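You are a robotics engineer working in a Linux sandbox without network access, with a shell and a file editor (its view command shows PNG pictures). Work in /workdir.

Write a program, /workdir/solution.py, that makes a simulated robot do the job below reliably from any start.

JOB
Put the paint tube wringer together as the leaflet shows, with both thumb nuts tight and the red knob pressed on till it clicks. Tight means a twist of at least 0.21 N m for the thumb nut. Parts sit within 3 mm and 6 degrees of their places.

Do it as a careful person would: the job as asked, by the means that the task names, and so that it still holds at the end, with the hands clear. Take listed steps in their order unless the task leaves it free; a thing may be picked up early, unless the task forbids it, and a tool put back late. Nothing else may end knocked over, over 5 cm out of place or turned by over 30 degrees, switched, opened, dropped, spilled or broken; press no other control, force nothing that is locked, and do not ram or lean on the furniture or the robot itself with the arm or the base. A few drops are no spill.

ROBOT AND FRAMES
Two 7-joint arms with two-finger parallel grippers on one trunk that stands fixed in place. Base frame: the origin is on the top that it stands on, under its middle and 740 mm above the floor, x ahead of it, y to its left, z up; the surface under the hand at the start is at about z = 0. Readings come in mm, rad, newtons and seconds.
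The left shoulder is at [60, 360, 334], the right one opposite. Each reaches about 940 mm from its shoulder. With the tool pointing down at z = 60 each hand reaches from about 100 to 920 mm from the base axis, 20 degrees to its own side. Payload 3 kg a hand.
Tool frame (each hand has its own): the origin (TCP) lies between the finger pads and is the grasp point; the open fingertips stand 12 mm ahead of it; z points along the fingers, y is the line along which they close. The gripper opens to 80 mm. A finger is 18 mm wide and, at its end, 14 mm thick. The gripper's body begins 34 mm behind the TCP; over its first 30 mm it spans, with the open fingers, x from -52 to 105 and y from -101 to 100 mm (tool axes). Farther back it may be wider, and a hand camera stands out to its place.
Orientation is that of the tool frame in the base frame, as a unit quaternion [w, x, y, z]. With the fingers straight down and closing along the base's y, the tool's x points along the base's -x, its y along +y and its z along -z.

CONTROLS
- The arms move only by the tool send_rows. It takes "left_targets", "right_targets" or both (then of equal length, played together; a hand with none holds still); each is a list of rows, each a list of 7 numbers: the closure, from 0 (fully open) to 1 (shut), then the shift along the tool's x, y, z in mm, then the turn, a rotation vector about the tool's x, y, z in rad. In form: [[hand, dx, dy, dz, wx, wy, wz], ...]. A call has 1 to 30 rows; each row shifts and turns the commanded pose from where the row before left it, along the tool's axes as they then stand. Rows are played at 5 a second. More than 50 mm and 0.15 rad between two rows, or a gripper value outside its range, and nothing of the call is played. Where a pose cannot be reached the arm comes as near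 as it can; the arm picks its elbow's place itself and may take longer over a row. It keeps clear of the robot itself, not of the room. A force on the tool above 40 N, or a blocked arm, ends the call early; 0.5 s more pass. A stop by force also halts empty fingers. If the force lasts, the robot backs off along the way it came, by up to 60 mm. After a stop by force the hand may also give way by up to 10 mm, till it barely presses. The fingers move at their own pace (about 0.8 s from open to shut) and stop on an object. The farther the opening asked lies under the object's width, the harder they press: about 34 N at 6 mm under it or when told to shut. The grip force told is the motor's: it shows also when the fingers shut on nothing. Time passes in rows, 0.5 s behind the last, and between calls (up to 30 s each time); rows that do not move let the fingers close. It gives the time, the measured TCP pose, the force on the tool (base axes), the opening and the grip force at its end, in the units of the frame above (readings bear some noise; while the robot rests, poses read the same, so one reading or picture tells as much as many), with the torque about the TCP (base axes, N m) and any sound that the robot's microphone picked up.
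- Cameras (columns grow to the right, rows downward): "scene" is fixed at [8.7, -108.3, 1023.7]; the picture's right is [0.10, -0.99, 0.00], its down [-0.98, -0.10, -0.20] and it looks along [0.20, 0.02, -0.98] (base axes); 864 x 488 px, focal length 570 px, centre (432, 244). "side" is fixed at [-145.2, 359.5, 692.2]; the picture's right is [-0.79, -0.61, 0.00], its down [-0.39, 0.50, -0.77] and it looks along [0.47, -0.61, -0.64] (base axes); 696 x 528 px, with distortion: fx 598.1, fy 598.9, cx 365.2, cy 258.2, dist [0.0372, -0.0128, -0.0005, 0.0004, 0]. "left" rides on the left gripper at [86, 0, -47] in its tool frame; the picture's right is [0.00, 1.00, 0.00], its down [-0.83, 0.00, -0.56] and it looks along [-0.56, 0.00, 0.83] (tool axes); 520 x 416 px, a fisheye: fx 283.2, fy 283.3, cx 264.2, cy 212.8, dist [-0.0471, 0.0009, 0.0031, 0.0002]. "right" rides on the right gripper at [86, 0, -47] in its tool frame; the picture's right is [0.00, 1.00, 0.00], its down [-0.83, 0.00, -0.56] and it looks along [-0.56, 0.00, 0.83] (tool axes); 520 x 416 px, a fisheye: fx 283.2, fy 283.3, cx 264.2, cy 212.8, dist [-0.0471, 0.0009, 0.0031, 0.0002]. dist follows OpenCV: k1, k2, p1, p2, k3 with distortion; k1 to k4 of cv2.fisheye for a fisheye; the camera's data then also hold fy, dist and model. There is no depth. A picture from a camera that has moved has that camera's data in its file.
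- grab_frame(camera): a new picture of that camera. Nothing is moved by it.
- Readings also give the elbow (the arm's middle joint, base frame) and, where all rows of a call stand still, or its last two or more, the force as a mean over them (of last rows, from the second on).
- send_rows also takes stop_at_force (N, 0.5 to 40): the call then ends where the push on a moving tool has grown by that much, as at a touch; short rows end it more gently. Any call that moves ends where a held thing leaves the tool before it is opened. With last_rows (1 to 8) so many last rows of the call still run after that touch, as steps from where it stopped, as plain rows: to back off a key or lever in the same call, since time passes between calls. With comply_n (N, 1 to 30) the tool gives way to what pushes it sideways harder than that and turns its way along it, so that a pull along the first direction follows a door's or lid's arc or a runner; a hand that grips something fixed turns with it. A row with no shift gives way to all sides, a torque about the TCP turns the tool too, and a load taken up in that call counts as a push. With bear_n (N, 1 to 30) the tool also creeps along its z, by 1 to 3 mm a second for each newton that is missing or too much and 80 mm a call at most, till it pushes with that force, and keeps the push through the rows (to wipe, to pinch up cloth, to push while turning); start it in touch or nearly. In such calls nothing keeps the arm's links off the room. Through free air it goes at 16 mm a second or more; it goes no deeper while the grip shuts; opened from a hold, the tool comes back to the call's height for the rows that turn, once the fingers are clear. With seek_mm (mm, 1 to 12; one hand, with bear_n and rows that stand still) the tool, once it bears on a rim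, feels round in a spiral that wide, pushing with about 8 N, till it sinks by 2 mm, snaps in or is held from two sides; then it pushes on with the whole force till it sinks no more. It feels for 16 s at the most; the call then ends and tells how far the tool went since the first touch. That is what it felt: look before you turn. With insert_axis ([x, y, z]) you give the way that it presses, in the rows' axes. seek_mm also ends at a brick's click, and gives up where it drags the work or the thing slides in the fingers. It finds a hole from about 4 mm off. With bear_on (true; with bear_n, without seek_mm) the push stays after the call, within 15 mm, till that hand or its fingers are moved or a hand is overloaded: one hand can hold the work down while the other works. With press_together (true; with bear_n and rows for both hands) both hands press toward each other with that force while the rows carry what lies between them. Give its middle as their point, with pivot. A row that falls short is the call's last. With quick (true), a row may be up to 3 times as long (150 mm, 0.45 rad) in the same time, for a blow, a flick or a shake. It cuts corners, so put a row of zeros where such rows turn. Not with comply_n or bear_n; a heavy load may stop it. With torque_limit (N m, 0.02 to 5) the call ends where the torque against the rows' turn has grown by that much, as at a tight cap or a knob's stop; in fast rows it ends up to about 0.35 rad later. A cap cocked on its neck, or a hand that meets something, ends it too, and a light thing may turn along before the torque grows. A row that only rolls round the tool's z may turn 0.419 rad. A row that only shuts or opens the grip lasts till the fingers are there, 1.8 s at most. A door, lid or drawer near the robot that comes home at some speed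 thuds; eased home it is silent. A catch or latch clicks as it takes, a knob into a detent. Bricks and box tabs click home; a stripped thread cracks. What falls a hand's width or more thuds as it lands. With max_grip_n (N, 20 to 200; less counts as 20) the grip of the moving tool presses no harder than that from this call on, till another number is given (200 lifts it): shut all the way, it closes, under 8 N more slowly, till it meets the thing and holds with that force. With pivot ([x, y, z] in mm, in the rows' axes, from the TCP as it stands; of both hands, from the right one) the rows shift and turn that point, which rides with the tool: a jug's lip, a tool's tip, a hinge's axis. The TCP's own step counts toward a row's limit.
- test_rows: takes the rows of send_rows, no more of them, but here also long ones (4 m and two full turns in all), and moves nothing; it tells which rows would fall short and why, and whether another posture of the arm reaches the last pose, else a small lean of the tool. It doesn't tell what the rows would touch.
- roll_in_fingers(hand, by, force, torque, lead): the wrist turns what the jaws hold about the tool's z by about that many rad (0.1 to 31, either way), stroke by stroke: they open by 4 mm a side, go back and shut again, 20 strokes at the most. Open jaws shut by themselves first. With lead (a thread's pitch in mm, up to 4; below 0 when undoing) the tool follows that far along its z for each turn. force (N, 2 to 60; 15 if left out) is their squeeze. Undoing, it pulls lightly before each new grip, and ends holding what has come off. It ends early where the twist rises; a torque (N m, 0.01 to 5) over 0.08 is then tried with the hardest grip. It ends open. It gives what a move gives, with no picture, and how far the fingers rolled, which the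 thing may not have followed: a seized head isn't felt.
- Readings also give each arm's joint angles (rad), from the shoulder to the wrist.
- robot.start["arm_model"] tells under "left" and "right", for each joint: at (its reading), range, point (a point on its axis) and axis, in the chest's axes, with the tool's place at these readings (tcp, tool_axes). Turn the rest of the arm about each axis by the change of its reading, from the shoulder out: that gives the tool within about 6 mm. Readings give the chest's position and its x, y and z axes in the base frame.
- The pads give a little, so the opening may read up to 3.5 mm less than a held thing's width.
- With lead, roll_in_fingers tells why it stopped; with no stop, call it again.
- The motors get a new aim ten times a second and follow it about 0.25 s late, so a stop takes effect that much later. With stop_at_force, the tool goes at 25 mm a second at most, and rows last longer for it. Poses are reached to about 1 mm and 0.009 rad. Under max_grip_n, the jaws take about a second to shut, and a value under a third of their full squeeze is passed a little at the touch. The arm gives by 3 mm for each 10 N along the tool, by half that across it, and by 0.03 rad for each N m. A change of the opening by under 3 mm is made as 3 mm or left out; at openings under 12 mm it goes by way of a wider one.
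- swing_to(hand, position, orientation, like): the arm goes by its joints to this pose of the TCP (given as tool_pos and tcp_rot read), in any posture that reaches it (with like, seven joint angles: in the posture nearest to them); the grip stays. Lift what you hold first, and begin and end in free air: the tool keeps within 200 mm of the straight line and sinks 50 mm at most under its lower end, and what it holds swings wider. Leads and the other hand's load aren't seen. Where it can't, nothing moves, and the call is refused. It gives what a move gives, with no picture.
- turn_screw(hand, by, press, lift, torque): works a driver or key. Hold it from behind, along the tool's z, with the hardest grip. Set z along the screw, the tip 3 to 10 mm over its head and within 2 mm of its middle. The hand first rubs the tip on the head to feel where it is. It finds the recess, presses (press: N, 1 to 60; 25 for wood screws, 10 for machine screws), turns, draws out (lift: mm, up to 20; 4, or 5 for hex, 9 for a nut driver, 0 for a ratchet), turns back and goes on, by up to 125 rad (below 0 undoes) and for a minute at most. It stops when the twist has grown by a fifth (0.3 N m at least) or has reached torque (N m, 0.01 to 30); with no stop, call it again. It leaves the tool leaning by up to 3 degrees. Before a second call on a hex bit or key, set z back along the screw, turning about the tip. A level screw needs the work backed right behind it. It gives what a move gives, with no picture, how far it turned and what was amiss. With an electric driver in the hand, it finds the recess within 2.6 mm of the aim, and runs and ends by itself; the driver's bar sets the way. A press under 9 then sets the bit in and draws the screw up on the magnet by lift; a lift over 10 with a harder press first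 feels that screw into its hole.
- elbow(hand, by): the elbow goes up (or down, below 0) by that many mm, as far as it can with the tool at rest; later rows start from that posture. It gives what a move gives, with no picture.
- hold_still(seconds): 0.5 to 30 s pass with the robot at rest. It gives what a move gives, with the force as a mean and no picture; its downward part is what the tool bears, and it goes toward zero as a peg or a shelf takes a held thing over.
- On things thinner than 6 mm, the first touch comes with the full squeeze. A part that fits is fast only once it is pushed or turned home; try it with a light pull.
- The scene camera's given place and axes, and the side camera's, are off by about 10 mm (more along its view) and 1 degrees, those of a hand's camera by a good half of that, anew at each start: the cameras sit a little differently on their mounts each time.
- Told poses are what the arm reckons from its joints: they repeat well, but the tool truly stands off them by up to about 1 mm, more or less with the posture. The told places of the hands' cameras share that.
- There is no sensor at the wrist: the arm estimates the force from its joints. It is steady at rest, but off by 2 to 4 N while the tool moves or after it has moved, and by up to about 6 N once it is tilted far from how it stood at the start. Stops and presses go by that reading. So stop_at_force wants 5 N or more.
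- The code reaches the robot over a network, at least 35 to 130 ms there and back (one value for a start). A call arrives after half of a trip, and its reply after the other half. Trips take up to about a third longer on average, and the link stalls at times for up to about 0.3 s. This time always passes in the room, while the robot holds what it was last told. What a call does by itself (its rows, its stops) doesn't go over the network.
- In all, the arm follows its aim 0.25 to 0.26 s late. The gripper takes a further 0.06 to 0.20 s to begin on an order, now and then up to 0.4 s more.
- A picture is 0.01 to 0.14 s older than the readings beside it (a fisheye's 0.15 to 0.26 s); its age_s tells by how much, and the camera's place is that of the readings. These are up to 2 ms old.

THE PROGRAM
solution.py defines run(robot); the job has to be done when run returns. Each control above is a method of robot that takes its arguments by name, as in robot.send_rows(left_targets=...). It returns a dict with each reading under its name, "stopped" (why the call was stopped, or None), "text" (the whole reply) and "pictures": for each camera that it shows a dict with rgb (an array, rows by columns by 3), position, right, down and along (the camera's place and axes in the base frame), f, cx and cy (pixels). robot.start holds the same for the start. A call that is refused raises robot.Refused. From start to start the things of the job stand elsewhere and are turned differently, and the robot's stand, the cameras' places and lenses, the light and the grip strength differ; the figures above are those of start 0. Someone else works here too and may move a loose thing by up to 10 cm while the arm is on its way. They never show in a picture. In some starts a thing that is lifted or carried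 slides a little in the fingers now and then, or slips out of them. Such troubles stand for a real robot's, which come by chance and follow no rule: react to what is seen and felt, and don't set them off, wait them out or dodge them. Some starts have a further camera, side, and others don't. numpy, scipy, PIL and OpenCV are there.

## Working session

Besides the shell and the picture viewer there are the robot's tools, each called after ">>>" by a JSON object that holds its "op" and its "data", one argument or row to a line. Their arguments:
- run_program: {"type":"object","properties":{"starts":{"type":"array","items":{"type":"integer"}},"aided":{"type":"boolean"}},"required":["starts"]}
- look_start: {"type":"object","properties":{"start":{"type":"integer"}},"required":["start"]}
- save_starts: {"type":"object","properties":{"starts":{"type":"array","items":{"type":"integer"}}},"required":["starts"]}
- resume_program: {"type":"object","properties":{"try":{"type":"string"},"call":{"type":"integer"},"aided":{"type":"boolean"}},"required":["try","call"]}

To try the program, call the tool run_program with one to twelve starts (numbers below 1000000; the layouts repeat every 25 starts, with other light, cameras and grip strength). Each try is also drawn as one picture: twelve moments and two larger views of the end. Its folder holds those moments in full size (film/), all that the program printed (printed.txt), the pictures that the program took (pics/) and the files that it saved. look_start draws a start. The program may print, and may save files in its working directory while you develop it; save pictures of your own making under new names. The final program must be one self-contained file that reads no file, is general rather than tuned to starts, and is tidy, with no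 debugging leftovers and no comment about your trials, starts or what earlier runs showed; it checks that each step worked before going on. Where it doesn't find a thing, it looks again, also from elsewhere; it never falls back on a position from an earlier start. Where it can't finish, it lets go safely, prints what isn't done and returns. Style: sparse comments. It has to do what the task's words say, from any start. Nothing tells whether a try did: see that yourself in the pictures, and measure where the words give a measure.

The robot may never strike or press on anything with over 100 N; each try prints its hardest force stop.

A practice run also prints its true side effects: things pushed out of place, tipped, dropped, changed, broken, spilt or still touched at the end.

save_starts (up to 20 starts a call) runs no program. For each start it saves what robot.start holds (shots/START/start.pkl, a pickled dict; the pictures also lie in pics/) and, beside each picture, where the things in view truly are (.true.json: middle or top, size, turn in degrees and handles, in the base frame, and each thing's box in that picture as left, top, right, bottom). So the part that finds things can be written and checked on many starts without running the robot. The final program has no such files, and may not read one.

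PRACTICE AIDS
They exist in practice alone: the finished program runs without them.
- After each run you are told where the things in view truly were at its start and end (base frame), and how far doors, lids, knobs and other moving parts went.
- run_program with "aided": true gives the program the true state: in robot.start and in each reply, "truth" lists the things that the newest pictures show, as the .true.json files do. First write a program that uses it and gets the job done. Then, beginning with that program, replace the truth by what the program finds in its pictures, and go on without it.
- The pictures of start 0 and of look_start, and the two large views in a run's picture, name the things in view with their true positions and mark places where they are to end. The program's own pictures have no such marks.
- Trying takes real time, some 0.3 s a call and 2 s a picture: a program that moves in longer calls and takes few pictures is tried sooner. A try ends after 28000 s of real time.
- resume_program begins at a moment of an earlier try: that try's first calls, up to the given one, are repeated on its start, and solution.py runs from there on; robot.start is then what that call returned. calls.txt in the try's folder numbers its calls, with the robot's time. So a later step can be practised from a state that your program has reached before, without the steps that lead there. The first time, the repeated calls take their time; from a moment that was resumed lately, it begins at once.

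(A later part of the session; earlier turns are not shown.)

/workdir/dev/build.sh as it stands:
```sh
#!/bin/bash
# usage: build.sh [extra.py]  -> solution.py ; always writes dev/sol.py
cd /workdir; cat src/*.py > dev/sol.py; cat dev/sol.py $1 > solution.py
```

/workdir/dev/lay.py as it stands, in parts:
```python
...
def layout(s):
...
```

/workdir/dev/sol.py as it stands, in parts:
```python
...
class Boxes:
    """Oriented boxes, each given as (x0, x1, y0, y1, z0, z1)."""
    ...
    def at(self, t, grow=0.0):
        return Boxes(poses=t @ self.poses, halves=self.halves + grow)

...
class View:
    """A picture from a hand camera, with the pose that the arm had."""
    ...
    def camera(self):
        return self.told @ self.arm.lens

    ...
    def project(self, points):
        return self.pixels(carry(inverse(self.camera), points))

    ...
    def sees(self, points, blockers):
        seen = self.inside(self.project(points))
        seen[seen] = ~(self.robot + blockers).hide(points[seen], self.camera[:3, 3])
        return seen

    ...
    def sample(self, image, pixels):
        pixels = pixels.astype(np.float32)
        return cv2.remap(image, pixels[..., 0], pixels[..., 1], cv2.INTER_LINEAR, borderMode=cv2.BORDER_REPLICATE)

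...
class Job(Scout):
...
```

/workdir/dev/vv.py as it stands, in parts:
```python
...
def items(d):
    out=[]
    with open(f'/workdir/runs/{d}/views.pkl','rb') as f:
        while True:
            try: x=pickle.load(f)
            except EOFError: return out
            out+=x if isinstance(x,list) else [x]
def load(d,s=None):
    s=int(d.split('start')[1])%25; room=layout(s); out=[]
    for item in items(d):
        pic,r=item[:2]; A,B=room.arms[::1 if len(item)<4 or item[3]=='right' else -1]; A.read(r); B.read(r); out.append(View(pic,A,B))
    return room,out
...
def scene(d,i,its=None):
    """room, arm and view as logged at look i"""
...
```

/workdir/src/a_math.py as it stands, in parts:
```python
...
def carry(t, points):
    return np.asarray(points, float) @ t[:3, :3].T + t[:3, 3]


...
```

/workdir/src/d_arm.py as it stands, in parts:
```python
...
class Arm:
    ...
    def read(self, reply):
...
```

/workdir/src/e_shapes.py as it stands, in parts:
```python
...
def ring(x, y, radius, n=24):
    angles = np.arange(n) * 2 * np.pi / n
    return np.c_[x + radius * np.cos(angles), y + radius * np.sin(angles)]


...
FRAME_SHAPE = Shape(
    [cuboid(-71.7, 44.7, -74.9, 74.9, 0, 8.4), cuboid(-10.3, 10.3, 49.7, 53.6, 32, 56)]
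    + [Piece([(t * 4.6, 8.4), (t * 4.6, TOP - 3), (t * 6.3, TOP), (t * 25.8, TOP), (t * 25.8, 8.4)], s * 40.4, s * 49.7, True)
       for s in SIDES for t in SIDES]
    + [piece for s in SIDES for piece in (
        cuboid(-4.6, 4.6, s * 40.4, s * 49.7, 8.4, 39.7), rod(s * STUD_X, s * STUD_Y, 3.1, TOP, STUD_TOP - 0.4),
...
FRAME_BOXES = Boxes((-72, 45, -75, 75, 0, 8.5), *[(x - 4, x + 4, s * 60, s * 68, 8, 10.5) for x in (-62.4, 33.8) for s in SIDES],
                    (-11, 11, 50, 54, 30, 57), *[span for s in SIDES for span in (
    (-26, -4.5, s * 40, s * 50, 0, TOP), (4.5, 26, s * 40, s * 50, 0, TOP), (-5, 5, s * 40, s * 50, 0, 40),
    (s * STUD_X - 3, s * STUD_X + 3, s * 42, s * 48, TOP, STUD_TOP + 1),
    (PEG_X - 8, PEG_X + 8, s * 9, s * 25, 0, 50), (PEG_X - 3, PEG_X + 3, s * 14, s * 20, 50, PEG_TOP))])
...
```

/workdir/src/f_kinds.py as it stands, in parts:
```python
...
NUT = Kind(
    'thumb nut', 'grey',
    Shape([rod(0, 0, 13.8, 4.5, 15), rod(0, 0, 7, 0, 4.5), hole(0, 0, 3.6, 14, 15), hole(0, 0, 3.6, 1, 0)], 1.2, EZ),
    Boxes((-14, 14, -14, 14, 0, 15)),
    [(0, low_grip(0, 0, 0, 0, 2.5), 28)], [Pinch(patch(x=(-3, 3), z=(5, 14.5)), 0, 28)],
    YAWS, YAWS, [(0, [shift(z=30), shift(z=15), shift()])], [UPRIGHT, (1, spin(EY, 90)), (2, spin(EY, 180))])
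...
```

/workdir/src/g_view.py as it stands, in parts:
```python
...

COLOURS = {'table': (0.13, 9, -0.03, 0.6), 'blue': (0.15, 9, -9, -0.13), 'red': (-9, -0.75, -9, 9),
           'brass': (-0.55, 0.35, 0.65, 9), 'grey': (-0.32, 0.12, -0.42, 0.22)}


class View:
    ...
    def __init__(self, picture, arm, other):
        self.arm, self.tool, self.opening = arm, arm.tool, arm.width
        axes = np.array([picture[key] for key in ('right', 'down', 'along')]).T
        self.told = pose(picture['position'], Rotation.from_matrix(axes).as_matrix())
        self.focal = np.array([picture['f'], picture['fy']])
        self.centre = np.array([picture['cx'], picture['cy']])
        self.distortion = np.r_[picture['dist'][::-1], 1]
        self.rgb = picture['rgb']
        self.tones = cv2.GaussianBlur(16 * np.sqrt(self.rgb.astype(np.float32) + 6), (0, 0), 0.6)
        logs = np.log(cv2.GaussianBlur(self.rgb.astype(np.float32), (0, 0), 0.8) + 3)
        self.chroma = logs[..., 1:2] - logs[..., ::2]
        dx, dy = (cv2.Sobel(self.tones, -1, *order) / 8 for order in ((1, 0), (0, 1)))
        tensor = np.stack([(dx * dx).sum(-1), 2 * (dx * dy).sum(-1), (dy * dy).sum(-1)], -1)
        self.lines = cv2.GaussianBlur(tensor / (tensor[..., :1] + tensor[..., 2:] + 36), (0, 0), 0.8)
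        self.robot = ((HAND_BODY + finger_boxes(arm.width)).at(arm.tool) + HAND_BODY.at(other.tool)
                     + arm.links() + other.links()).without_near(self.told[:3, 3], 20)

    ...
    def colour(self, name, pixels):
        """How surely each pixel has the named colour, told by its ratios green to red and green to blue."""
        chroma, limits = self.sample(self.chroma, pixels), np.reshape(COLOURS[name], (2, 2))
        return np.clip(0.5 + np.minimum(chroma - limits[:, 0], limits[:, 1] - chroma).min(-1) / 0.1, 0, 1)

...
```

```bash
cd /workdir; cat > dev/w2.py <<'E'
from vv import *
import sys
np.set_printoptions(precision=2,suppress=True,linewidth=200)
yy,xx=np.mgrid[:416,:520]; ins=np.hypot(xx-260,yy-208)<265
def stats(v,truth,tag):
    ch=v.chroma; tab=ins&(ch[...,0]>0.12)&(ch[...,1]>-0.03)&(ch[...,1]<0.6)
    s=''
    for k,pl in truth:
        if k is not NUT: continue
        c=carry(pl,np.c_[ring(0,0,8),np.full(24,15)]); c=c[v.sees(c,Boxes())]
        if len(c)>5: s+=f' nut d={np.linalg.norm(c[0]-v.camera[:3,3]):.0f} {np.median(v.sample(v.rgb,v.project(c)[None])[0],0)}'
    if s: print(tag,'table',np.percentile(v.rgb[tab],[3,50,97],axis=0).round().tolist(),s)
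its=items('019_start20')
for i in (0,1,4,5,25,26,37,38,107,176,177,178,182,183):
    room,A,v=scene('019_start20',i,its); stats(v,room.truth,i)
del its
for d in ('008_start21','008_start7','009_start2'):
    room,vs=load(d)
    for i,v in enumerate(vs[:7]): stats(v,[(p.kind,p.place) for p in room.parts],d+str(i))
E
cd dev; python w2.py; ls /workdir/shots | wc -l; cat v7.py; cat p1.py
```

```text
0 table [[27.0, 44.0, 24.0], [40.0, 55.0, 35.0], [65.0, 78.0, 60.0]]  nut d=386 [26. 25. 15.] nut d=411 [22. 21. 11.]
1 table [[30.0, 46.0, 25.0], [48.0, 64.0, 43.0], [80.0, 92.0, 74.0]]  nut d=496 [33.5 41.  25.5]
4 table [[32.0, 48.0, 26.0], [53.0, 66.0, 46.0], [73.0, 85.0, 68.0]]  nut d=430 [30.5 26.  19.5] nut d=468 [27.5 41.5 26.5]
5 table [[31.0, 47.0, 26.0], [46.0, 60.0, 40.0], [67.0, 81.0, 62.0]]  nut d=363 [47. 43. 35.] nut d=364 [42. 41. 33.]
25 table [[25.0, 43.0, 23.0], [42.0, 58.0, 38.0], [67.0, 82.0, 61.0]]  nut d=201 [34. 26. 19.] nut d=159 [21. 15.  7.]
26 table [[24.0, 43.0, 23.0], [39.0, 55.0, 35.0], [71.0, 84.0, 64.0]]  nut d=150 [40.  32.5 25.5] nut d=153 [18. 12.  5.]
37 table [[24.0, 40.0, 21.0], [35.0, 49.0, 30.0], [59.0, 72.0, 54.0]]  nut d=354 [31.5 25.  19. ] nut d=362 [23. 17. 11.]
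38 table [[30.0, 44.0, 24.0], [45.0, 58.0, 39.0], [62.0, 74.0, 56.0]]  nut d=374 [35. 29. 24.] nut d=382 [33. 28. 22.]
107 table [[28.0, 44.0, 24.0], [49.0, 64.0, 43.0], [68.0, 80.0, 61.0]]  nut d=245 [46.5 40.  34.5] nut d=269 [30.  24.  17.5]
176 table [[24.0, 41.0, 22.0], [38.0, 54.0, 33.0], [60.0, 73.0, 52.0]]  nut d=142 [16.5 11.   4. ] nut d=178 [18. 13.  4.]
177 table [[28.0, 45.0, 24.0], [43.0, 58.0, 37.0], [64.0, 77.0, 58.0]]  nut d=230 [43. 36. 29.] nut d=242 [39. 32. 26.]
178 table [[33.0, 47.0, 28.0], [51.0, 66.0, 46.0], [70.0, 84.0, 64.0]]  nut d=230 [35.5 29.  23. ] nut d=218 [43. 40. 36.]
182 table [[25.0, 42.0, 23.0], [41.0, 57.0, 37.0], [66.0, 81.0, 59.0]]  nut d=202 [33. 26. 19.] nut d=160 [21.5 15.   8. ]
183 table [[25.0, 44.0, 24.0], [41.0, 57.0, 37.0], [74.0, 88.0, 66.0]]  nut d=150 [43.  35.5 29. ] nut d=153 [21. 15.  7.]
008_start210 table [[9.0, 27.0, 21.0], [24.0, 42.0, 36.0], [34.0, 52.0, 47.0]]  nut d=366 [12.  15.  19.5] nut d=390 [ 8.5 10.5 13.5]
008_start211 table [[9.0, 25.0, 19.0], [28.0, 46.0, 40.0], [46.0, 63.0, 59.0]]  nut d=393 [ 9.5 13.  15. ] nut d=434 [ 7.   9.  11.5]
008_start212 table [[13.0, 29.0, 24.0], [28.0, 47.0, 41.0], [52.0, 69.0, 68.0]]  nut d=581 [5.  3.5 7.5] nut d=383 [38.  38.  42.5]
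008_start213 table [[12.0, 28.0, 23.0], [32.0, 50.0, 44.0], [53.0, 70.0, 69.0]]  nut d=360 [26.5 27.  32. ]
008_start214 table [[11.0, 30.0, 23.0], [29.0, 48.0, 42.0], [45.0, 63.0, 58.0]]  nut d=500 [ 9.  8. 11.]
008_start70 table [[8.0, 27.0, 18.0], [20.0, 40.0, 31.0], [35.0, 54.0, 46.0]]  nut d=348 [13.  16.5 17. ]
008_start71 table [[9.0, 27.0, 18.0], [24.0, 42.0, 34.0], [43.0, 61.0, 54.0]]  nut d=545 [93. 91. 88.] nut d=363 [11. 10. 11.]
008_start72 table [[9.0, 26.0, 17.0], [25.0, 44.0, 36.0], [53.0, 70.0, 66.0]]  nut d=480 [38. 45. 50.] nut d=467 [10.   9.  10.5]
008_start73 table [[8.0, 26.0, 17.0], [28.0, 46.0, 39.0], [49.0, 65.0, 61.0]]  nut d=516 [46.  58.5 59. ] nut d=394 [24.5 40.  35. ]
008_start74 table [[11.0, 29.0, 20.0], [33.0, 53.0, 45.0], [45.0, 63.0, 57.0]]  nut d=411 [13.5 13.  18. ] nut d=604 [ 9.5  9.  10. ]
009_start20 table [[11.0, 29.0, 20.0], [23.0, 40.0, 31.0], [40.0, 57.0, 50.0]]  nut d=411 [35.5 35.  38. ]
009_start21 table [[12.0, 29.0, 19.0], [29.0, 47.0, 38.0], [54.0, 70.0, 65.0]]  nut d=354 [32.5 31.  33.5] nut d=375 [30. 29. 32.]
009_start22 table [[12.0, 29.0, 21.0], [29.0, 47.0, 39.0], [44.0, 61.0, 53.0]]  nut d=439 [8.  8.  9.5] nut d=442 [14.  13.  16.5]
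009_start23 table [[16.0, 30.0, 23.0], [31.0, 48.0, 40.0], [43.0, 59.0, 53.0]]  nut d=372 [25.5 29.  29. ] nut d=395 [29.5 33.  33. ]
009_start24 table [[13.0, 31.0, 20.0], [32.0, 50.0, 42.0], [53.0, 68.0, 63.0]]  nut d=387 [28.5 28.5 31.5] nut d=382 [28.  29.5 33. ]
009_start25 table [[8.0, 24.0, 15.0], [23.0, 40.0, 32.0], [39.0, 55.0, 48.0]]  nut d=532 [6.  6.5 9.5] nut d=464 [16.  17.5 20. ]
009_start26 table [[7.0, 19.0, 12.0], [24.0, 39.0, 33.0], [49.0, 60.0, 59.0]]  nut d=246 [13.  13.  15.5] nut d=250 [24.5 25.5 27. ]
25
from vv import *
import sys,time
def near_truth(room0,kind,place):
    c=[p for p in room0.parts if p.kind is kind]
    p=min(c,key=lambda p:np.linalg.norm(p.place[:2,3]-place[:2,3])); return p.place
for d in sys.argv[1:]:
    its=items(d); room,A,_=scene(d,10,its); room0=layout(int(d.split('start')[1])%25)
    views=[]
    for i in range(10):
        _,B,v=scene(d,i,its); B.lens=A.lens; views.append(v)
    room.parts=[]; room.cradle=room.chock=None
    for kind in (LONG_ROLLER, SHORT_ROLLER, KNOB, BRIDGE, GUIDE, BLOCK, BLOCK, NUT, NUT):
        t=time.time(); f=detect(kind.shape,kind.colour,kind.rests[0],views,room.things(),room.field(),4)
        T=near_truth(room0,kind,f[0][0])
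        print(kind.name,(f[0][0][:3,3]-T[:3,3]).round(1),round((heading(f[0][0])-heading(T)+180)%360-180),[(round(float(s),2),*p[:2,3].round().tolist()) for p,s in f],'%.1fs'%(time.time()-t))
        room.parts.append(Part(kind,f[0][0]))
        if kind is LONG_ROLLER: room.cradle=f[0][0]@shift(-28)
        if kind is KNOB: room.chock=f[0][0]
from lay import *
import sys,time
rng=np.random.default_rng(0)
for s in map(int,sys.argv[1:]):
    room=layout(s); room.surveyed=True; R,L=room.arms; park(L); park(R); out=[]; t0=time.time()
    for kind,seat in STEPS:
        parts=[p for p in room.parts if p.kind is kind and not p.mounted]
        g={R:seat_grips(room,R,parts[0],seat)}
        pl=cheapest([m for p in parts for m in direct_picks(room,R,p,p.place,g[R])]); part=pl[0].part if pl else parts[0]
        txt='%.0f'%pl[0].cost if pl else '-'
        if not pl or pl[0].cost>12:
            g[L]=seat_grips(room,L,part,seat); l=direct_picks(room,L,part,part.place,g[L]); txt+=' L%.0f'%l[0].cost if l else ''
            txt+=' S%s/%s'%tuple('%.0f'%min(x[0] for x in g[a]) if g[a] else '-' for a in (R,L))
            for a in (R,L):
                f=shift_picks(room,a,part,kind.rests[0][1],rng)
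                if f:
                    pu=put_moves(room,a,part,f[0].rest,f[0].hold,f[0].width,f[0].postures[0])
                    txt+=' %s~%.0f+%s'%(a.side[0],f[0].cost,'%.0f'%pu[0].cost if pu else '-')
        out.append(kind.name.split()[-1][:3]+':'+txt)
        part.place=room.frame@seat; part.mounted=True
    print(s,' | '.join(out),'%.0fs'%(time.time()-t0),flush=True)
```

```bash
cd /workdir; cat > dev/w3.py <<'E'
from vv import *
import sys
np.set_printoptions(precision=2,suppress=True,linewidth=200)
yy,xx=np.mgrid[:416,:520]; ins=np.hypot(xx-260,yy-208)<265
def opp(rgb,k=20):
    L=np.log(cv2.GaussianBlur(rgb.astype(np.float32),(0,0),.8)+k); return np.dstack([L[...,1]-(L[...,0]+L[...,2])/2,L[...,0]-L[...,2],L.mean(-1)])
for s in range(25):
    room=layout(s); d=pickle.load(open(f'/workdir/shots/{s}/start.pkl','rb'))
    for A,B in (room.arms,room.arms[::-1]):
        v=View(d['pictures'][A.side],A,B); o=opp(v.rgb)
        tab=ins&(o[...,0]>0.12)&(np.abs(o[...,1])<0.5)&(o[...,2]<4.6)
        P=carry(v.tool,[(10,s*(v.opening/2+y),z) for s in (1,-1) for y in (14,16,18) for z in (-12,-15,-18)])
        g=np.median(v.sample(o,v.project(P)[None])[0],0)
        print(s,A.side[0],round(tab.sum()/ins.sum(),2),np.percentile(o[tab],[5,50,95],axis=0).T.round(2).tolist(),'fing',g)
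E
cd dev; python w3.py
```

```text
0 r 0.5 [[0.2, 0.3, 0.44], [-0.19, -0.1, -0.01], [3.55, 3.92, 4.23]] fing [0.03 0.15 3.96]
0 l 0.09 [[0.19, 0.29, 0.36], [-0.17, -0.1, -0.02], [3.88, 4.0, 4.24]] fing [ 0.   -0.02  5.21]
1 r 0.46 [[0.19, 0.28, 0.42], [-0.12, -0.05, 0.04], [3.8, 4.17, 4.46]] fing [0.   0.03 4.73]
1 l 0.32 [[0.21, 0.28, 0.41], [-0.15, -0.07, 0.01], [3.5, 3.91, 4.1]] fing [ 0.   -0.01  4.96]
2 r 0.46 [[0.17, 0.25, 0.37], [-0.27, -0.18, -0.11], [3.58, 3.94, 4.2]] fing [0.01 0.09 4.66]
2 l 0.29 [[0.18, 0.27, 0.37], [-0.29, -0.2, -0.13], [3.58, 3.94, 4.2]] fing [ 0.01 -0.01  4.77]
3 r 0.49 [[0.21, 0.35, 0.49], [-0.11, -0.03, 0.12], [3.36, 3.74, 4.13]] fing [0.03 0.07 4.48]
3 l 0.22 [[0.22, 0.32, 0.48], [-0.11, -0.04, 0.1], [3.51, 3.96, 4.18]] fing [0.01 0.01 4.89]
4 r 0.51 [[0.16, 0.23, 0.34], [-0.23, -0.14, -0.07], [3.72, 4.04, 4.35]] fing [-0.01  0.02  4.88]
4 l 0.42 [[0.15, 0.22, 0.38], [-0.17, -0.07, -0.01], [3.62, 4.14, 4.39]] fing [ 0.   -0.01  5.06]
5 r 0.39 [[0.18, 0.27, 0.44], [-0.24, -0.17, 0.0], [3.4, 3.94, 4.29]] fing [ 0.04 -0.04  4.44]
5 l 0.44 [[0.17, 0.24, 0.4], [-0.18, -0.1, -0.04], [3.66, 4.09, 4.32]] fing [ 0.01 -0.05  4.89]
6 r 0.4 [[0.15, 0.23, 0.35], [-0.14, -0.07, 0.0], [3.68, 4.06, 4.41]] fing [-0.    0.03  4.63]
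6 l 0.35 [[0.17, 0.24, 0.4], [-0.16, -0.08, -0.02], [3.58, 4.07, 4.28]] fing [-0.    0.05  5.09]
7 r 0.47 [[0.16, 0.29, 0.42], [-0.31, -0.2, -0.11], [3.39, 3.77, 4.2]] fing [0.   0.09 4.68]
7 l 0.14 [[0.16, 0.22, 0.34], [-0.24, -0.14, -0.08], [3.71, 3.94, 4.21]] fing [-0.02 -0.01  5.  ]
8 r 0.43 [[0.15, 0.24, 0.38], [-0.27, -0.18, -0.1], [3.63, 4.03, 4.36]] fing [0.   0.02 4.68]
8 l 0.37 [[0.18, 0.23, 0.36], [-0.26, -0.16, -0.09], [3.72, 4.06, 4.2]] fing [-0.    0.09  5.  ]
9 r 0.49 [[0.2, 0.28, 0.4], [-0.15, -0.07, 0.01], [3.67, 4.01, 4.26]] fing [0.01 0.13 4.87]
9 l 0.39 [[0.2, 0.27, 0.43], [-0.15, -0.06, 0.04], [3.55, 4.04, 4.25]] fing [0.01 0.02 5.08]
10 r 0.44 [[0.2, 0.31, 0.46], [-0.09, -0.0, 0.12], [3.33, 3.78, 4.1]] fing [0.02 0.1  4.35]
10 l 0.3 [[0.22, 0.3, 0.44], [-0.18, -0.1, -0.03], [3.64, 4.03, 4.27]] fing [ 0.01 -0.05  5.18]
11 r 0.5 [[0.15, 0.22, 0.3], [-0.25, -0.17, -0.1], [3.91, 4.17, 4.47]] fing [0.01 0.05 4.97]
11 l 0.34 [[0.16, 0.25, 0.38], [-0.28, -0.19, -0.0], [3.23, 4.02, 4.28]] fing [ 0.01 -0.04  5.03]
12 r 0.42 [[0.15, 0.24, 0.37], [-0.08, -0.02, 0.08], [3.73, 4.09, 4.42]] fing [0.01 0.16 4.89]
12 l 0.33 [[0.15, 0.21, 0.35], [-0.02, 0.03, 0.11], [3.46, 3.94, 4.16]] fing [-0.    0.08  5.04]
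13 r 0.44 [[0.21, 0.34, 0.5], [-0.0, 0.06, 0.28], [3.48, 3.97, 4.39]] fing [0.06 0.15 4.78]
13 l 0.24 [[0.19, 0.26, 0.41], [-0.01, 0.04, 0.12], [3.69, 4.1, 4.41]] fing [0.   0.07 5.2 ]
14 r 0.47 [[0.16, 0.25, 0.4], [-0.33, -0.22, -0.15], [3.62, 4.12, 4.45]] fing [ 0.   -0.07  4.92]
14 l 0.36 [[0.17, 0.24, 0.36], [-0.33, -0.23, -0.16], [3.51, 4.02, 4.23]] fing [ 0.01 -0.11  4.72]
15 r 0.52 [[0.21, 0.32, 0.44], [-0.23, -0.15, -0.05], [3.48, 3.84, 4.19]] fing [ 0.02 -0.06  4.99]
15 l 0.23 [[0.21, 0.33, 0.43], [-0.2, -0.13, 0.02], [3.46, 3.81, 4.05]] fing [0.03 0.1  4.77]
16 r 0.44 [[0.17, 0.26, 0.42], [-0.37, -0.27, -0.2], [3.59, 4.07, 4.33]] fing [ 0.01 -0.06  5.  ]
16 l 0.31 [[0.18, 0.25, 0.37], [-0.39, -0.28, -0.21], [3.7, 4.09, 4.3]] fing [ 0.   -0.09  4.75]
17 r 0.48 [[0.19, 0.26, 0.39], [-0.09, -0.02, 0.06], [3.7, 4.04, 4.25]] fing [0.   0.1  4.67]
17 l 0.45 [[0.2, 0.28, 0.45], [-0.14, -0.06, 0.15], [3.58, 4.18, 4.41]] fing [-0.    0.    5.23]
18 r 0.43 [[0.21, 0.32, 0.47], [-0.21, -0.13, -0.03], [3.5, 3.93, 4.25]] fing [0.03 0.04 4.69]
18 l 0.35 [[0.22, 0.29, 0.43], [-0.22, -0.13, -0.07], [3.55, 3.95, 4.14]] fing [ 0.02 -0.05  4.75]
19 r 0.44 [[0.17, 0.26, 0.4], [-0.09, -0.02, 0.07], [3.7, 4.06, 4.37]] fing [0.03 0.11 4.69]
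19 l 0.42 [[0.17, 0.25, 0.42], [-0.13, -0.06, 0.09], [3.41, 3.99, 4.21]] fing [ 0.   -0.03  5.08]
20 r 0.45 [[0.19, 0.26, 0.39], [0.03, 0.07, 0.14], [3.81, 4.12, 4.4]] fing [0.02 0.14 4.83]
20 l 0.34 [[0.17, 0.24, 0.4], [-0.07, -0.03, 0.04], [3.89, 4.29, 4.49]] fing [0.05 0.12 5.09]
21 r 0.09 [[0.17, 0.25, 0.33], [-0.35, -0.25, -0.16], [3.5, 3.85, 4.08]] fing [-0.   -0.03  4.38]
21 l 0.4 [[0.17, 0.26, 0.35], [-0.35, -0.25, -0.03], [3.27, 3.87, 4.14]] fing [-0.   -0.06  4.58]
22 r 0.42 [[0.18, 0.3, 0.45], [-0.26, -0.17, -0.08], [3.57, 3.94, 4.38]] fing [0.03 0.1  4.43]
22 l 0.23 [[0.19, 0.25, 0.39], [-0.21, -0.14, -0.07], [3.47, 3.87, 4.04]] fing [-0.   -0.01  4.84]
23 r 0.46 [[0.18, 0.25, 0.36], [-0.21, -0.14, -0.08], [3.8, 4.08, 4.38]] fing [ 0.02 -0.    4.56]
23 l 0.4 [[0.16, 0.23, 0.41], [-0.2, -0.11, -0.02], [3.49, 4.11, 4.38]] fing [ 0.01 -0.03  4.69]
24 r 0.46 [[0.17, 0.25, 0.38], [-0.09, -0.02, 0.05], [3.68, 4.0, 4.31]] fing [0.02 0.13 4.34]
24 l 0.33 [[0.14, 0.21, 0.41], [-0.08, -0.02, 0.1], [3.46, 4.07, 4.31]] fing [-0.   -0.01  5.03]
```

```bash
cd /workdir; sed -n 5836,5880p runs/019_start20/log.txt | sed 's/right_//g' | python3 -c "
import sys,re
for l in sys.stdin:
    l=re.sub(r'(\.\d{2})\d+',r'\1',l.rstrip())
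    l=re.sub(r'\| (gripper_width|finger_force|moment|mean force)[^|]*','',l)
    print(l[:420])"; grep -n "swing_to" runs/019_start20/log.txt | wc -l;  ls runs/019_start20/pics | tail -3
```

```text
2914 hold_still {'seconds': 0.5}
    clock: 5629.9 | tool_pos: [406.3, -230.6, 113.6] | tcp_rot: [-0.00, 0.57, 0.82, 0.00] | wrist_force: [0.4, -2.4, -0.4] | joint angles: [0.82, -0.03, -0.48, 2.82, -0.03, 0.35, 1.60] | elbow: [130.1, -340.9, 653.0]
2915 grab_frame {'camera': 'right'}
    taken
2916 swing_to orientation': [-0.04, 0.46, 0.81, 0.33], 'like': [0.74, -0.69, -0.16, 2.52, 0.38, 0.74, 1.40]}
    clock: 5635.9 | tool_pos: [410.8, -92.5, 488.2] | tcp_rot: [-0.04, 0.46, 0.82, 0.33] | wrist_force: [-0.3, -1.5, -0.3] | joint angles: [0.75, -0.69, -0.16, 2.52, 0.38, 0.75, 1.40] | elbow: [-33.1, -464.8, 628.8]
REFUSED swing_to {'hand': 'right', 'position': [55.05, -127.62, 798.14], 'orientation': [0.00, 0.11, 0.80, 0.58], 'like': [0.67, -1.35, 0.15, 2.22, 0.81, 1.14, 1.20]} it found no way there; nothing moved
REFUSED swing_to {'hand': 'right', 'position': [276.22, -91.57, 682.08], 'orientation': [-0.03, 0.31, 0.81, 0.48], 'like': [0.71, -1.02, -0.00, 2.37, 0.59, 0.94, 1.30]} it found no way there; nothing moved
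2917 swing_to rientation': [-0.04, 0.39, 0.81, 0.41], 'like': [0.73, -0.85, -0.08, 2.44, 0.48, 0.84, 1.35]}
    clock: 5637.1 | tool_pos: [355.5, -86.0, 591.6] | tcp_rot: [-0.04, 0.39, 0.81, 0.41] | wrist_force: [-0.1, -0.8, -2.2] | joint angles: [0.73, -0.86, -0.08, 2.44, 0.48, 0.84, 1.36] | elbow: [-74.1, -489.1, 603.1]
2918 swing_to ientation': [-0.03, 0.31, 0.81, 0.48], 'like': [0.71, -1.02, -0.00, 2.37, 0.59, 0.94, 1.30]}
    clock: 5638.1 | tool_pos: [275.4, -92.2, 682.0] | tcp_rot: [-0.03, 0.31, 0.81, 0.48] | wrist_force: [0.3, -1.4, -0.5] | joint angles: [0.71, -1.02, -0.00, 2.37, 0.58, 0.93, 1.31] | elbow: [-111.0, -510.7, 568.1]
2919 swing_to , 'orientation': [0.00, 0.11, 0.80, 0.58], 'like': [0.67, -1.35, 0.15, 2.22, 0.81, 1.14, 1.20]}
    clock: 5640.3 | tool_pos: [54.5, -128.2, 797.9] | tcp_rot: [0.00, 0.11, 0.80, 0.58] | wrist_force: [0.0, -1.9, -1.8] | joint angles: [1.56, -1.25, 0.05, 2.27, -0.18, 0.89, 1.91] | elbow: [54.1, -634.9, 510.1]
2920 swing_to , 'orientation': [0.28, -0.17, 0.84, 0.42], 'like': [0.82, -1.60, 0.73, 1.93, 0.60, 1.44, 1.26]}
    clock: 5642.4 | tool_pos: [-308.3, -125.2, 643.5] | tcp_rot: [0.28, -0.17, 0.84, 0.42] | wrist_force: [0.0, -3.0, -0.4] | joint angles: [1.29, -1.11, 0.90, 1.97, -0.03, 1.26, 1.73] | elbow: [-74.1, -592.9, 519.9]
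2921 swing_to 'orientation': [0.39, -0.20, 0.86, 0.24], 'like': [0.56, -1.03, 1.49, 2.09, 0.11, 0.88, 1.62]}
    clock: 5644.4 | tool_pos: [-237.5, 134.3, 366.8] | tcp_rot: [0.4, -0.2, 0.86, 0.24] | wrist_force: [-1.1, -2.9, 0.0] | joint angles: [0.56, -1.04, 1.48, 2.09, 0.12, 0.87, 1.62] | elbow: [-212.9, -434.0, 498.0]
2922 swing_to orientation': [0.33, -0.16, 0.92, 0.05], 'like': [-0.16, -0.96, 2.07, 2.21, 0.26, 0.49, 1.51]}
    clock: 5646.3 | tool_pos: [-18.1, 188.7, 90.3] | tcp_rot: [0.33, -0.16, 0.92, 0.05] | wrist_force: [-1.2, -2.6, 0.2] | joint angles: [-0.15, -0.98, 2.06, 2.21, 0.28, 0.49, 1.49] | elbow: [-210.1, -243.9, 477.1]
2923 hold_still {'seconds': 0.5}
    clock: 5647.4 | tool_pos: [-18.0, 188.8, 90.5] | tcp_rot: [0.33, -0.16, 0.92, 0.05] | wrist_force: [-1.2, -2.8, 0.3] | joint angles: [-0.15, -0.98, 2.06, 2.21, 0.28, 0.49, 1.49] | elbow: [-210.1, -243.9, 477.1]
2924 grab_frame {'camera': 'right'}
    taken
2925 swing_to 'orientation': [0.15, -0.13, 0.79, 0.56], 'like': [0.56, -0.79, 1.31, 1.82, 0.02, 0.43, 1.92]}
    clock: 5679.6 | tool_pos: [-335.7, 179.5, 627.6] | tcp_rot: [0.15, -0.13, 0.79, 0.57] | wrist_force: [-0.7, -2.3, -2.1] | joint angles: [0.56, -0.80, 1.30, 1.82, 0.04, 0.42, 1.91] | elbow: [-163.0, -406.1, 568.0]
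REFUSED swing_to {'hand': 'right', 'position': [-79.69, -72.04, 711.31], 'orientation': [0.35, 0.34, 0.66, 0.56], 'like': [0.50, -1.69, 0.65, 2.21, 0.18, 1.11, 2.04]} it found no way there; nothing moved
2926 swing_to 6193880207], 'orientation': [0.33, 0.10, 0.75, 0.54], 'like': [0.53, -1.25, 0.98, 2.01, 0.11, 0.77, 1.98]}
    clock: 5687.7 | tool_pos: [-163.4, 111.6, 672.6] | tcp_rot: [0.33, 0.10, 0.76, 0.54] | wrist_force: [-2.1, -4.2, -2.0] | joint angles: [2.12, -0.27, 0.22, 1.91, -1.33, 1.45, -3.50] | elbow: [47.9, -377.0, 660.1]
2927 swing_to 48156124], 'orientation': [-0.49, 0.77, -0.30, 0.26], 'like': [1.31, -0.98, 0.44, 2.06, -0.57, 1.28, -0.72]}
    clock: 5692.9 | tool_pos: [-2.9, -63.0, 764.2] | tcp_rot: [-0.49, 0.77, -0.30, 0.26] | wrist_force: [-2.9, -3.0, -1.2] | joint angles: [2.51, -0.73, 0.02, 1.97, -1.25, 1.91, -0.33] | elbow: [179.9, -449.9, 624.0]
2928 swing_to 1003862], 'orientation': [0.48, -0.29, 0.79, 0.20], 'like': [1.50, -1.21, 0.33, 2.09, -0.53, 1.51, 0.85]}
    clock: 5695.8 | tool_pos: [15.3, -190.9, 766.5] | tcp_rot: [0.48, -0.29, 0.79, 0.20] | wrist_force: [-0.5, -2.2, -0.3] | joint angles: [2.35, -0.96, 0.24, 2.01, -1.02, 2.00, 1.26] | elbow: [197.1, -526.0, 580.1]
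2929 swing_to 763, 711.31], 'orientation': [0.35, 0.34, 0.66, 0.56], 'like': [0.50, -1.69, 0.65, 2.21, 0.18, 1.11, 2.04]}
    clock: 5705.1 | tool_pos: [-79.7, -72.3, 711.1] | tcp_rot: [0.35, 0.34, 0.66, 0.56] | wrist_force: [-4.5, -5.9, -1.7] | joint angles: [-2.48, -0.74, -0.58, 2.10, -1.93, 2.76, -3.24] | elbow: [162.2, -223.9, 613.0]
2930 swing_to orientation': [-0.31, 0.07, 0.78, 0.52], 'like': [-1.35, -0.55, -0.71, 2.16, -1.46, 2.23, -2.08]}
    clock: 5707.6 | tool_pos: [-339.9, -477.2, 566.1] | tcp_rot: [-0.31, 0.07, 0.78, 0.52] | wrist_force: [-1.1, -2.1, -2.6] | joint angles: [-1.36, -0.55, -0.71, 2.17, -1.46, 2.23, -2.08] | elbow: [-15.9, -259.9, 635.9]
2931 swing_to ion': [-0.42, -0.04, 0.90, -0.00], 'like': [-0.22, -0.36, -0.85, 2.23, -0.99, 1.71, -0.93]}
    clock: 5710.1 | tool_pos: [13.8, -796.7, 408.9] | tcp_rot: [-0.44, -0.03, 0.89, 0.04] | wrist_force: [0.1, -3.8, -2.3] | joint angles: [-0.37, -0.39, -0.81, 2.24, -1.05, 1.75, -1.03] | elbow: [-26.2, -390.9, 647.1] | stops so far: 1, the hardest at 40 N | stopped (right hand): the force on the tool passed its limit at 40 N (the readings are from after the stop); the commanded pose is now the measured one
2932 swing_to tion': [-0.03, 0.03, 0.96, -0.25], 'like': [-0.01, -0.93, -0.45, 2.00, -0.90, 1.79, -0.56]}
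    clock: 5713.0 | tool_pos: [174.8, -713.1, 646.2] | tcp_rot: [-0.03, 0.03, 0.96, -0.25] | wrist_force: [-0.5, -5.5, -1.8] | joint angles: [-0.46, -0.80, -0.31, 2.04, -0.65, 1.56, -0.74] | elbow: [-104.9, -304.0, 609.9] | stops so far: 1, the hardest at 40 N
2933 swing_to entation': [0.35, 0.47, 0.79, -0.12], 'like': [-0.19, -1.22, -0.37, 1.79, -0.63, 1.68, 0.24]}
    clock: 5714.7 | tool_pos: [22.6, -659.0, 768.1] | tcp_rot: [0.35, 0.47, 0.79, -0.12] | wrist_force: [-0.8, -6.8, -1.1] | joint angles: [-0.63, -1.06, -0.42, 1.83, -0.27, 1.52, -0.02] | elbow: [-153.0, -246.0, 553.1] | stops so far: 1, the hardest at 40 N
2934 swing_to 'orientation': [0.44, 0.71, 0.42, 0.34], 'like': [0.07, -1.65, -0.44, 1.55, -0.60, 1.81, 1.24]}
    clock: 5717.1 | tool_pos: [-169.4, -706.7, 716.8] | tcp_rot: [0.44, 0.71, 0.42, 0.34] | wrist_force: [-2.1, -7.2, -2.3] | joint angles: [-1.18, -0.33, -1.15, 1.51, 0.92, 2.03, 0.14] | elbow: [-37.1, -321.0, 644.2] | stops so far: 1, the hardest at 40 N
1415
993_right.png
996_right.json
996_right.png
```

```bash
cd /workdir; python - <<'E'
import pickle
out=[]
with open('runs/019_start20/views.pkl','rb') as f:
    for i in range(184): out.append(pickle.load(f))
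with open('runs/019_start20/views.pkl','wb') as f:
    for o in out: pickle.dump(o,f)
E
rm -rf runs/019_start20/pics
cat > dev/w4.py <<'E'
from vv import *
import sys,collections
np.set_printoptions(precision=2,suppress=True,linewidth=200)
yy,xx=np.mgrid[:416,:520]; ins=np.hypot(xx-260,yy-208)<265
def opp(rgb,k=20):
    L=np.log(cv2.GaussianBlur(rgb.astype(np.float32),(0,0),.8)+k); return np.dstack([L[...,1]-(L[...,0]+L[...,2])/2,L[...,0]-L[...,2],L.mean(-1)])
for d in sys.argv[1:]:
    its=items(d); acc=collections.defaultdict(list)
    for i in range(min(len(its),95)):
        try: room,A,v=scene(d,i,its)
        except Exception as e: print(e); break
        A.lens=its[min(len(its)-1,12)][4]['lens']; fr=its[min(len(its)-1,12)][4]['frame']
        o=opp(v.rgb); tab=ins&(o[...,0]>0.15)&(np.abs(o[...,1]+.1)<0.3)
        med=np.median(o[tab],0); o[...,1]-=med[1]+0.13; o[...,2]-=med[2]
        acc['table'].append(o[tab][::300])
        for k,pl in room.truth+[(None,fr)]:
            if pl[2,3]>35: continue
            sh=k.shape if k else FRAME_SHAPE
            c=carry(pl,sh.cores); c=c[v.sees(c,FRAME_BOXES.at(fr) if k else Boxes())]
            if len(c)>5 and np.linalg.norm(c[0]-v.camera[:3,3])<450: acc[k.name if k else 'frame'].append(v.sample(o,v.project(c)[None])[0])
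    for k,a in acc.items(): print(d,k,np.percentile(np.concatenate(a),[3,20,50,80,97],axis=0).T.astype(float).round(2).tolist())
E
cd dev; python w4.py 019_start20 016_start2
```

```text
019_start20 table [[0.17, 0.21, 0.26, 0.32, 0.41], [-0.19, -0.16, -0.13, -0.1, -0.05], [-0.43, -0.17, -0.0, 0.14, 0.32]]
019_start20 brass block [[0.04, 0.28, 0.38, 0.47, 0.56], [0.05, 0.34, 0.85, 1.11, 1.44], [-0.64, -0.37, -0.16, 0.35, 0.95]]
019_start20 bridge plate [[-0.0, 0.02, 0.08, 0.14, 0.15], [-1.14, -1.09, -0.91, -0.71, -0.56], [0.16, 0.3, 0.42, 0.52, 0.63]]
019_start20 thumb nut [[-0.01, 0.0, 0.01, 0.03, 0.11], [-0.12, -0.03, 0.05, 0.13, 0.22], [-1.01, -0.62, -0.42, -0.1, 0.24]]
019_start20 frame [[-0.01, 0.03, 0.18, 0.29, 0.34], [-1.6, -1.47, -1.29, -0.6, 0.01], [-0.61, -0.43, -0.22, 0.3, 0.92]]
019_start20 long roller [[0.0, 0.01, 0.04, 0.11, 0.22], [-0.12, -0.07, -0.01, 0.25, 0.58], [-0.24, 0.11, 0.46, 0.77, 1.13]]
019_start20 tube guide [[0.0, 0.01, 0.02, 0.08, 0.39], [-0.13, -0.07, -0.05, -0.01, 0.1], [-0.59, 0.05, 0.69, 0.9, 1.27]]
019_start20 short roller [[0.0, 0.01, 0.04, 0.09, 0.21], [-0.11, -0.04, 0.06, 0.29, 0.59], [-0.18, 0.21, 0.51, 0.8, 1.11]]
019_start20 red knob [[-0.51, -0.47, -0.42, -0.35, -0.07], [0.78, 1.22, 1.49, 1.6, 1.75], [-0.56, -0.39, -0.32, 0.08, 0.43]]
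016_start2 table [[0.16, 0.2, 0.24, 0.3, 0.36], [-0.24, -0.17, -0.13, -0.09, -0.02], [-0.51, -0.19, 0.0, 0.13, 0.28]]
016_start2 short roller [[-0.01, -0.01, -0.0, 0.03, 0.37], [-0.22, 0.1, 0.12, 0.17, 0.36], [-0.38, 0.33, 0.72, 0.94, 1.1]]
016_start2 thumb nut [[-0.06, -0.04, -0.03, -0.0, 0.05], [-0.31, -0.02, 0.02, 0.08, 0.14], [-0.92, -0.84, -0.42, -0.04, 1.1]]
016_start2 frame [[-0.03, -0.01, 0.09, 0.22, 0.31], [-1.36, -1.17, -0.88, 0.02, 0.18], [-0.55, -0.27, -0.02, 0.37, 1.01]]
016_start2 brass block [[-0.0, 0.18, 0.29, 0.36, 0.46], [0.02, 0.53, 0.82, 1.23, 1.51], [-0.64, -0.47, -0.28, -0.03, 0.14]]
016_start2 bridge plate [[-0.02, 0.01, 0.13, 0.2, 0.21], [-1.19, -1.17, -0.98, -0.62, -0.47], [0.15, 0.16, 0.35, 0.59, 0.65]]
016_start2 red knob [[-0.65, -0.63, -0.52, -0.43, -0.23], [1.1, 1.26, 1.37, 1.59, 1.7], [-0.6, -0.57, -0.53, -0.19, 0.16]]
016_start2 tube guide [[-0.01, -0.0, -0.0, 0.01, 0.02], [0.08, 0.09, 0.1, 0.11, 0.19], [0.24, 0.59, 0.82, 0.93, 1.01]]
```

```bash
cd /workdir; python - <<'E'
import re
p='src/g_view.py'; s=open(p).read()
s=s.replace("""COLOURS = {'table': (0.13, 9, -0.03, 0.6), 'blue': (0.15, 9, -9, -0.13), 'red': (-9, -0.75, -9, 9),
           'brass': (-0.55, 0.35, 0.65, 9), 'grey': (-0.32, 0.12, -0.42, 0.22)}
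""","""# Limits of greenness and of warmth.
COLOURS = {'table': (0.125, 9, -0.36, 0.12), 'blue': (-0.12, 9, -9, -0.42), 'red': (-9, -0.2, 0.5, 9),
           'brass': (0.12, 9, 0.25, 9), 'grey': (-0.15, 0.11, -0.32, 0.36)}


def chroma(rgb):
    \"\"\"Greenness and warmth of each pixel, with the light's cast taken out by way of the green table.\"\"\"
    red, green, blue = cv2.split(np.log(cv2.GaussianBlur(rgb.astype(np.float32), (0, 0), 0.8) + 20))
    greenness, warmth = green - (red + blue) / 2, red - blue + 0.13
    table = (greenness > 0.15) & (np.abs(warmth) < 0.35)
    return cv2.merge([greenness, warmth - np.float32(np.median(warmth[table]) if table.mean() > 0.02 else 0)])
""")
s=s.replace("""        logs = np.log(cv2.GaussianBlur(self.rgb.astype(np.float32), (0, 0), 0.8) + 3)
        self.chroma = logs[..., 1:2] - logs[..., ::2]
""","""        self.chroma = chroma(self.rgb)
""")
s=s.replace('''        """How surely each pixel has the named colour, told by its ratios green to red and green to blue."""
        chroma, limits = self.sample(self.chroma, pixels), np.reshape(COLOURS[name], (2, 2))
        return np.clip(0.5 + np.minimum(chroma - limits[:, 0], limits[:, 1] - chroma).min(-1) / 0.1, 0, 1)''',
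'''        """How surely each pixel has the named colour."""
        values, limits = self.sample(self.chroma, pixels), np.reshape(COLOURS[name], (2, 2))
        return np.clip(0.5 + np.minimum(values - limits[:, 0], limits[:, 1] - values).min(-1) / 0.07, 0, 1)''')
open(p,'w').write(s)
E
dev/build.sh; cd dev; sed -i 's/kind.rests\[0\],views/kind.stocked,views/' v7.py; python v7.py 019_start20 016_start2
```

```text
long roller [-2.1  0.1  0.6] 0 [(0.77, 135.0, -158.0), (0.48, 520.0, -59.0), (0.42, 27.0, -440.0), (0.26, 82.0, -130.0)] 13.3s
short roller [ -54.3 -307.3   -0.1] 105 [(0.48, 33.0, -440.0), (0.47, 524.0, -53.0), (0.4, 46.0, -284.0), (0.23, 83.0, -133.0)] 9.3s
red knob [-1.5  0.8 -0.4] -1 [(0.75, 261.0, -11.0)] 2.1s
bridge plate [-0.9 -1.2 -0.2] -1 [(0.9, 315.0, -435.0), (0.69, 317.0, -449.0), (0.66, 313.0, -421.0)] 8.9s
tube guide [-1.3 -0.4  0. ] 0 [(0.85, 419.0, -252.0), (0.39, 419.0, -242.0), (0.3, 85.0, -136.0)] 7.7s
brass block [-1.4 -0.9  0.5] 0 [(0.78, 238.0, -563.0), (0.7, 282.0, -524.0), (0.56, 108.0, -102.0), (0.55, 162.0, -126.0)] 4.9s
brass block [ 0.3 -1.2  0.3] 180 [(0.7, 282.0, -524.0), (0.56, 108.0, -102.0), (0.55, 162.0, -126.0), (0.52, 241.0, -21.0)] 4.8s
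thumb nut [-1.8 -0.3 -0.1] 119 [(0.85, 158.0, -561.0), (0.74, 116.0, -624.0), (0.44, 402.0, -236.0), (0.36, 401.0, -265.0)] 1.6s
thumb nut [-0.9  0.   0. ] -115 [(0.74, 116.0, -624.0), (0.44, 402.0, -236.0), (0.37, 424.0, -267.0), (0.36, 401.0, -265.0)] 1.7s
long roller [ 297.  -133.4   -0.1] -172 [(0.42, 445.0, -264.0), (0.37, 436.0, -159.0), (0.35, 341.0, -274.0), (0.35, 447.0, -316.0)] 30.4s
short roller [ 256.3 -151.6    0.2] -179 [(0.59, 348.0, -279.0), (0.46, 435.0, -158.0), (0.41, -23.0, -262.0), (0.39, 63.0, -280.0)] 9.1s
red knob [-5.9  1.2  0.1] 47 [(0.67, 336.0, -42.0), (0.63, 341.0, -30.0), (0.59, 352.0, -47.0), (0.46, 336.0, -41.0)] 2.8s
bridge plate [-2.3 -2.9  0. ] 2 [(0.92, 373.0, -449.0), (0.59, 365.0, -486.0)] 2.1s
tube guide [-236.2  324.8   -0. ] -31 [(0.29, 141.0, -280.0), (0.29, 279.0, -326.0), (0.29, 71.0, -194.0), (0.24, 112.0, -271.0)] 17.6s
brass block [0.6 0.8 0.7] 180 [(0.83, 301.0, -119.0), (0.75, 299.0, -492.0), (0.47, 355.0, -59.0), (0.4, 78.0, -85.0)] 16.9s
brass block [-1.5 -2.1  0. ] -167 [(0.75, 299.0, -491.0), (0.75, 299.0, -492.0), (0.47, 355.0, -59.0), (0.4, 78.0, -85.0)] 12.1s
thumb nut [-0.9  1.1 -0.7] 176 [(0.8, 256.0, -340.0), (0.61, 386.0, -588.0), (0.36, 123.0, -285.0), (0.22, 325.0, -264.0)] 1.1s
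thumb nut [ 128.8 -246.8   -0.5] 176 [(0.61, 386.0, -588.0), (0.39, 81.0, -168.0), (0.36, 123.0, -285.0), (0.22, 325.0, -264.0)] 1.1s
```

```bash
cd /workdir; cat > dev/r_m.py <<'E'


def _abort(self): raise SystemExit('abort')
Job.recover = _abort
E
echo "019_start20 5 721" > dev/resume.txt; dev/build.sh "dev/r_log.py dev/r_m.py"; sed -n 715,725p runs/019_start20/calls.txt | cut -c1-150
```

```text
715 1253.2 s send_rows
716 1254.1 s send_rows
717 1255.1 s send_rows
718 1256.8 s send_rows
719 1258.1 s send_rows
720 1259.1 s hold_still
721 1259.2 s grab_frame
722 1260.8 s send_rows
723 1264.5 s swing_to
724 1268.4 s swing_to
725 1268.4 s test_rows
```

>>> {"op": "resume_program", "data": {
  "try": "019_start20",
  "call": 721,
  "aided": true
}}

```text
start 20: the program crashed; ended at 1467 s after 41 calls; force stops 0; side effects: none; picture: runs/020_start20/film.png
truly, at the start (base frame, mm): long axle roller middle [133.0, -167.0, 24.0], turned -27.0 degrees; short axle roller middle [87.0, -133.0, 24.0], turned -27.0 degrees; brass pressure block middle [239.0, -562.0, 9.0], turned -129.0 degrees; brass pressure block middle [282.0, -523.0, 9.0], turned 65.0 degrees; bridge plate middle [316.0, -434.0, 4.0], turned -82.0 degrees; tube guide middle [420.0, -252.0, 8.0], turned -94.0 degrees; thumb nut middle [160.0, -561.0, 8.0], turned -29.0 degrees; thumb nut middle [117.0, -624.0, 8.0], turned -155.0 degrees; red hand knob middle [263.0, -11.0, 29.0], turned 76.0 degrees; wringer leaflet middle [594.0, -209.0, 133.0], turned -99.0 degrees; wheel chock middle [266.0, 2.0, 12.0], turned -104.0 degrees
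truly, at the end (base frame, mm): long axle roller middle [310.0, -260.0, 44.0], turned 0.0 degrees; short axle roller middle [311.0, -250.0, 68.0], turned 0.0 degrees; brass pressure block middle [310.0, -295.0, 81.0], turned -90.0 degrees; brass pressure block middle [310.0, -204.0, 81.0], turned 90.0 degrees; bridge plate middle [310.0, -250.0, 95.0], turned -90.0 degrees; tube guide middle [420.0, -252.0, 8.0], turned -94.0 degrees; thumb nut middle [327.0, -205.0, 106.0], turned 135.0 degrees; thumb nut middle [117.0, -624.0, 8.0], turned -155.0 degrees; red hand knob middle [263.0, -11.0, 29.0], turned 76.0 degrees; wheel chock middle [266.0, 2.0, 12.0], turned -104.0 degrees; roller cradle middle [112.0, -146.0, 14.0], turned -117.0 degrees; wringer leaflet middle [594.0, -209.0, 133.0], turned -99.0 degrees; pink mold half middle [306.0, 508.0, 13.0], turned -87.0 degrees; mold board middle [310.0, 680.0, 45.0], turned -90.0 degrees; blue mold half middle [216.0, 508.0, 10.0], turned -87.0 degrees; pressure plate middle [399.0, 455.0, 5.0], turned -92.0 degrees
[step 5 call 722] thumb nut right direct 7.8 at 1267.6
#0   above: 0.81 [ 1.22  0.18 -0.05 -0.   -0.   -0.  ]
#1   down: 0.67 [-0.92  0.14  1.52  0.    0.   -0.  ]
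R #2   in hand: 0.62 [-0.6 -0.3  0.1] [0.3 0.3 0. ] width 27.1  frame: 0.78 [0.4 0.2 0.2]
#3   in hand: 0.61 [-0.8 -0.3 -0.1] [0.2 0.3 0. ] width 27.1  frame: 0.75 [0.2 0.2 0.7]
  touch: [-0.   0.6  6.4] [ 0.5 -0.6  0.5]
  roll: [0.1 0.2 3.5] 42.2 fingers rolled: 19.897 | strokes: 7
  roll: [-0.   0.1  1.4] 42.2 fingers rolled: 15.533 | strokes: 6
  roll: [0.1 0.2 0.7] 42.2 fingers rolled: 2.356 | strokes: 4 | stopped: the twist at the wrist rose to the torque asked for
#4   seated: 0.77 [-0.2  1.3 -0.3] 0.6
[step 6 call 761] no thumb nut is in sight
abort
```

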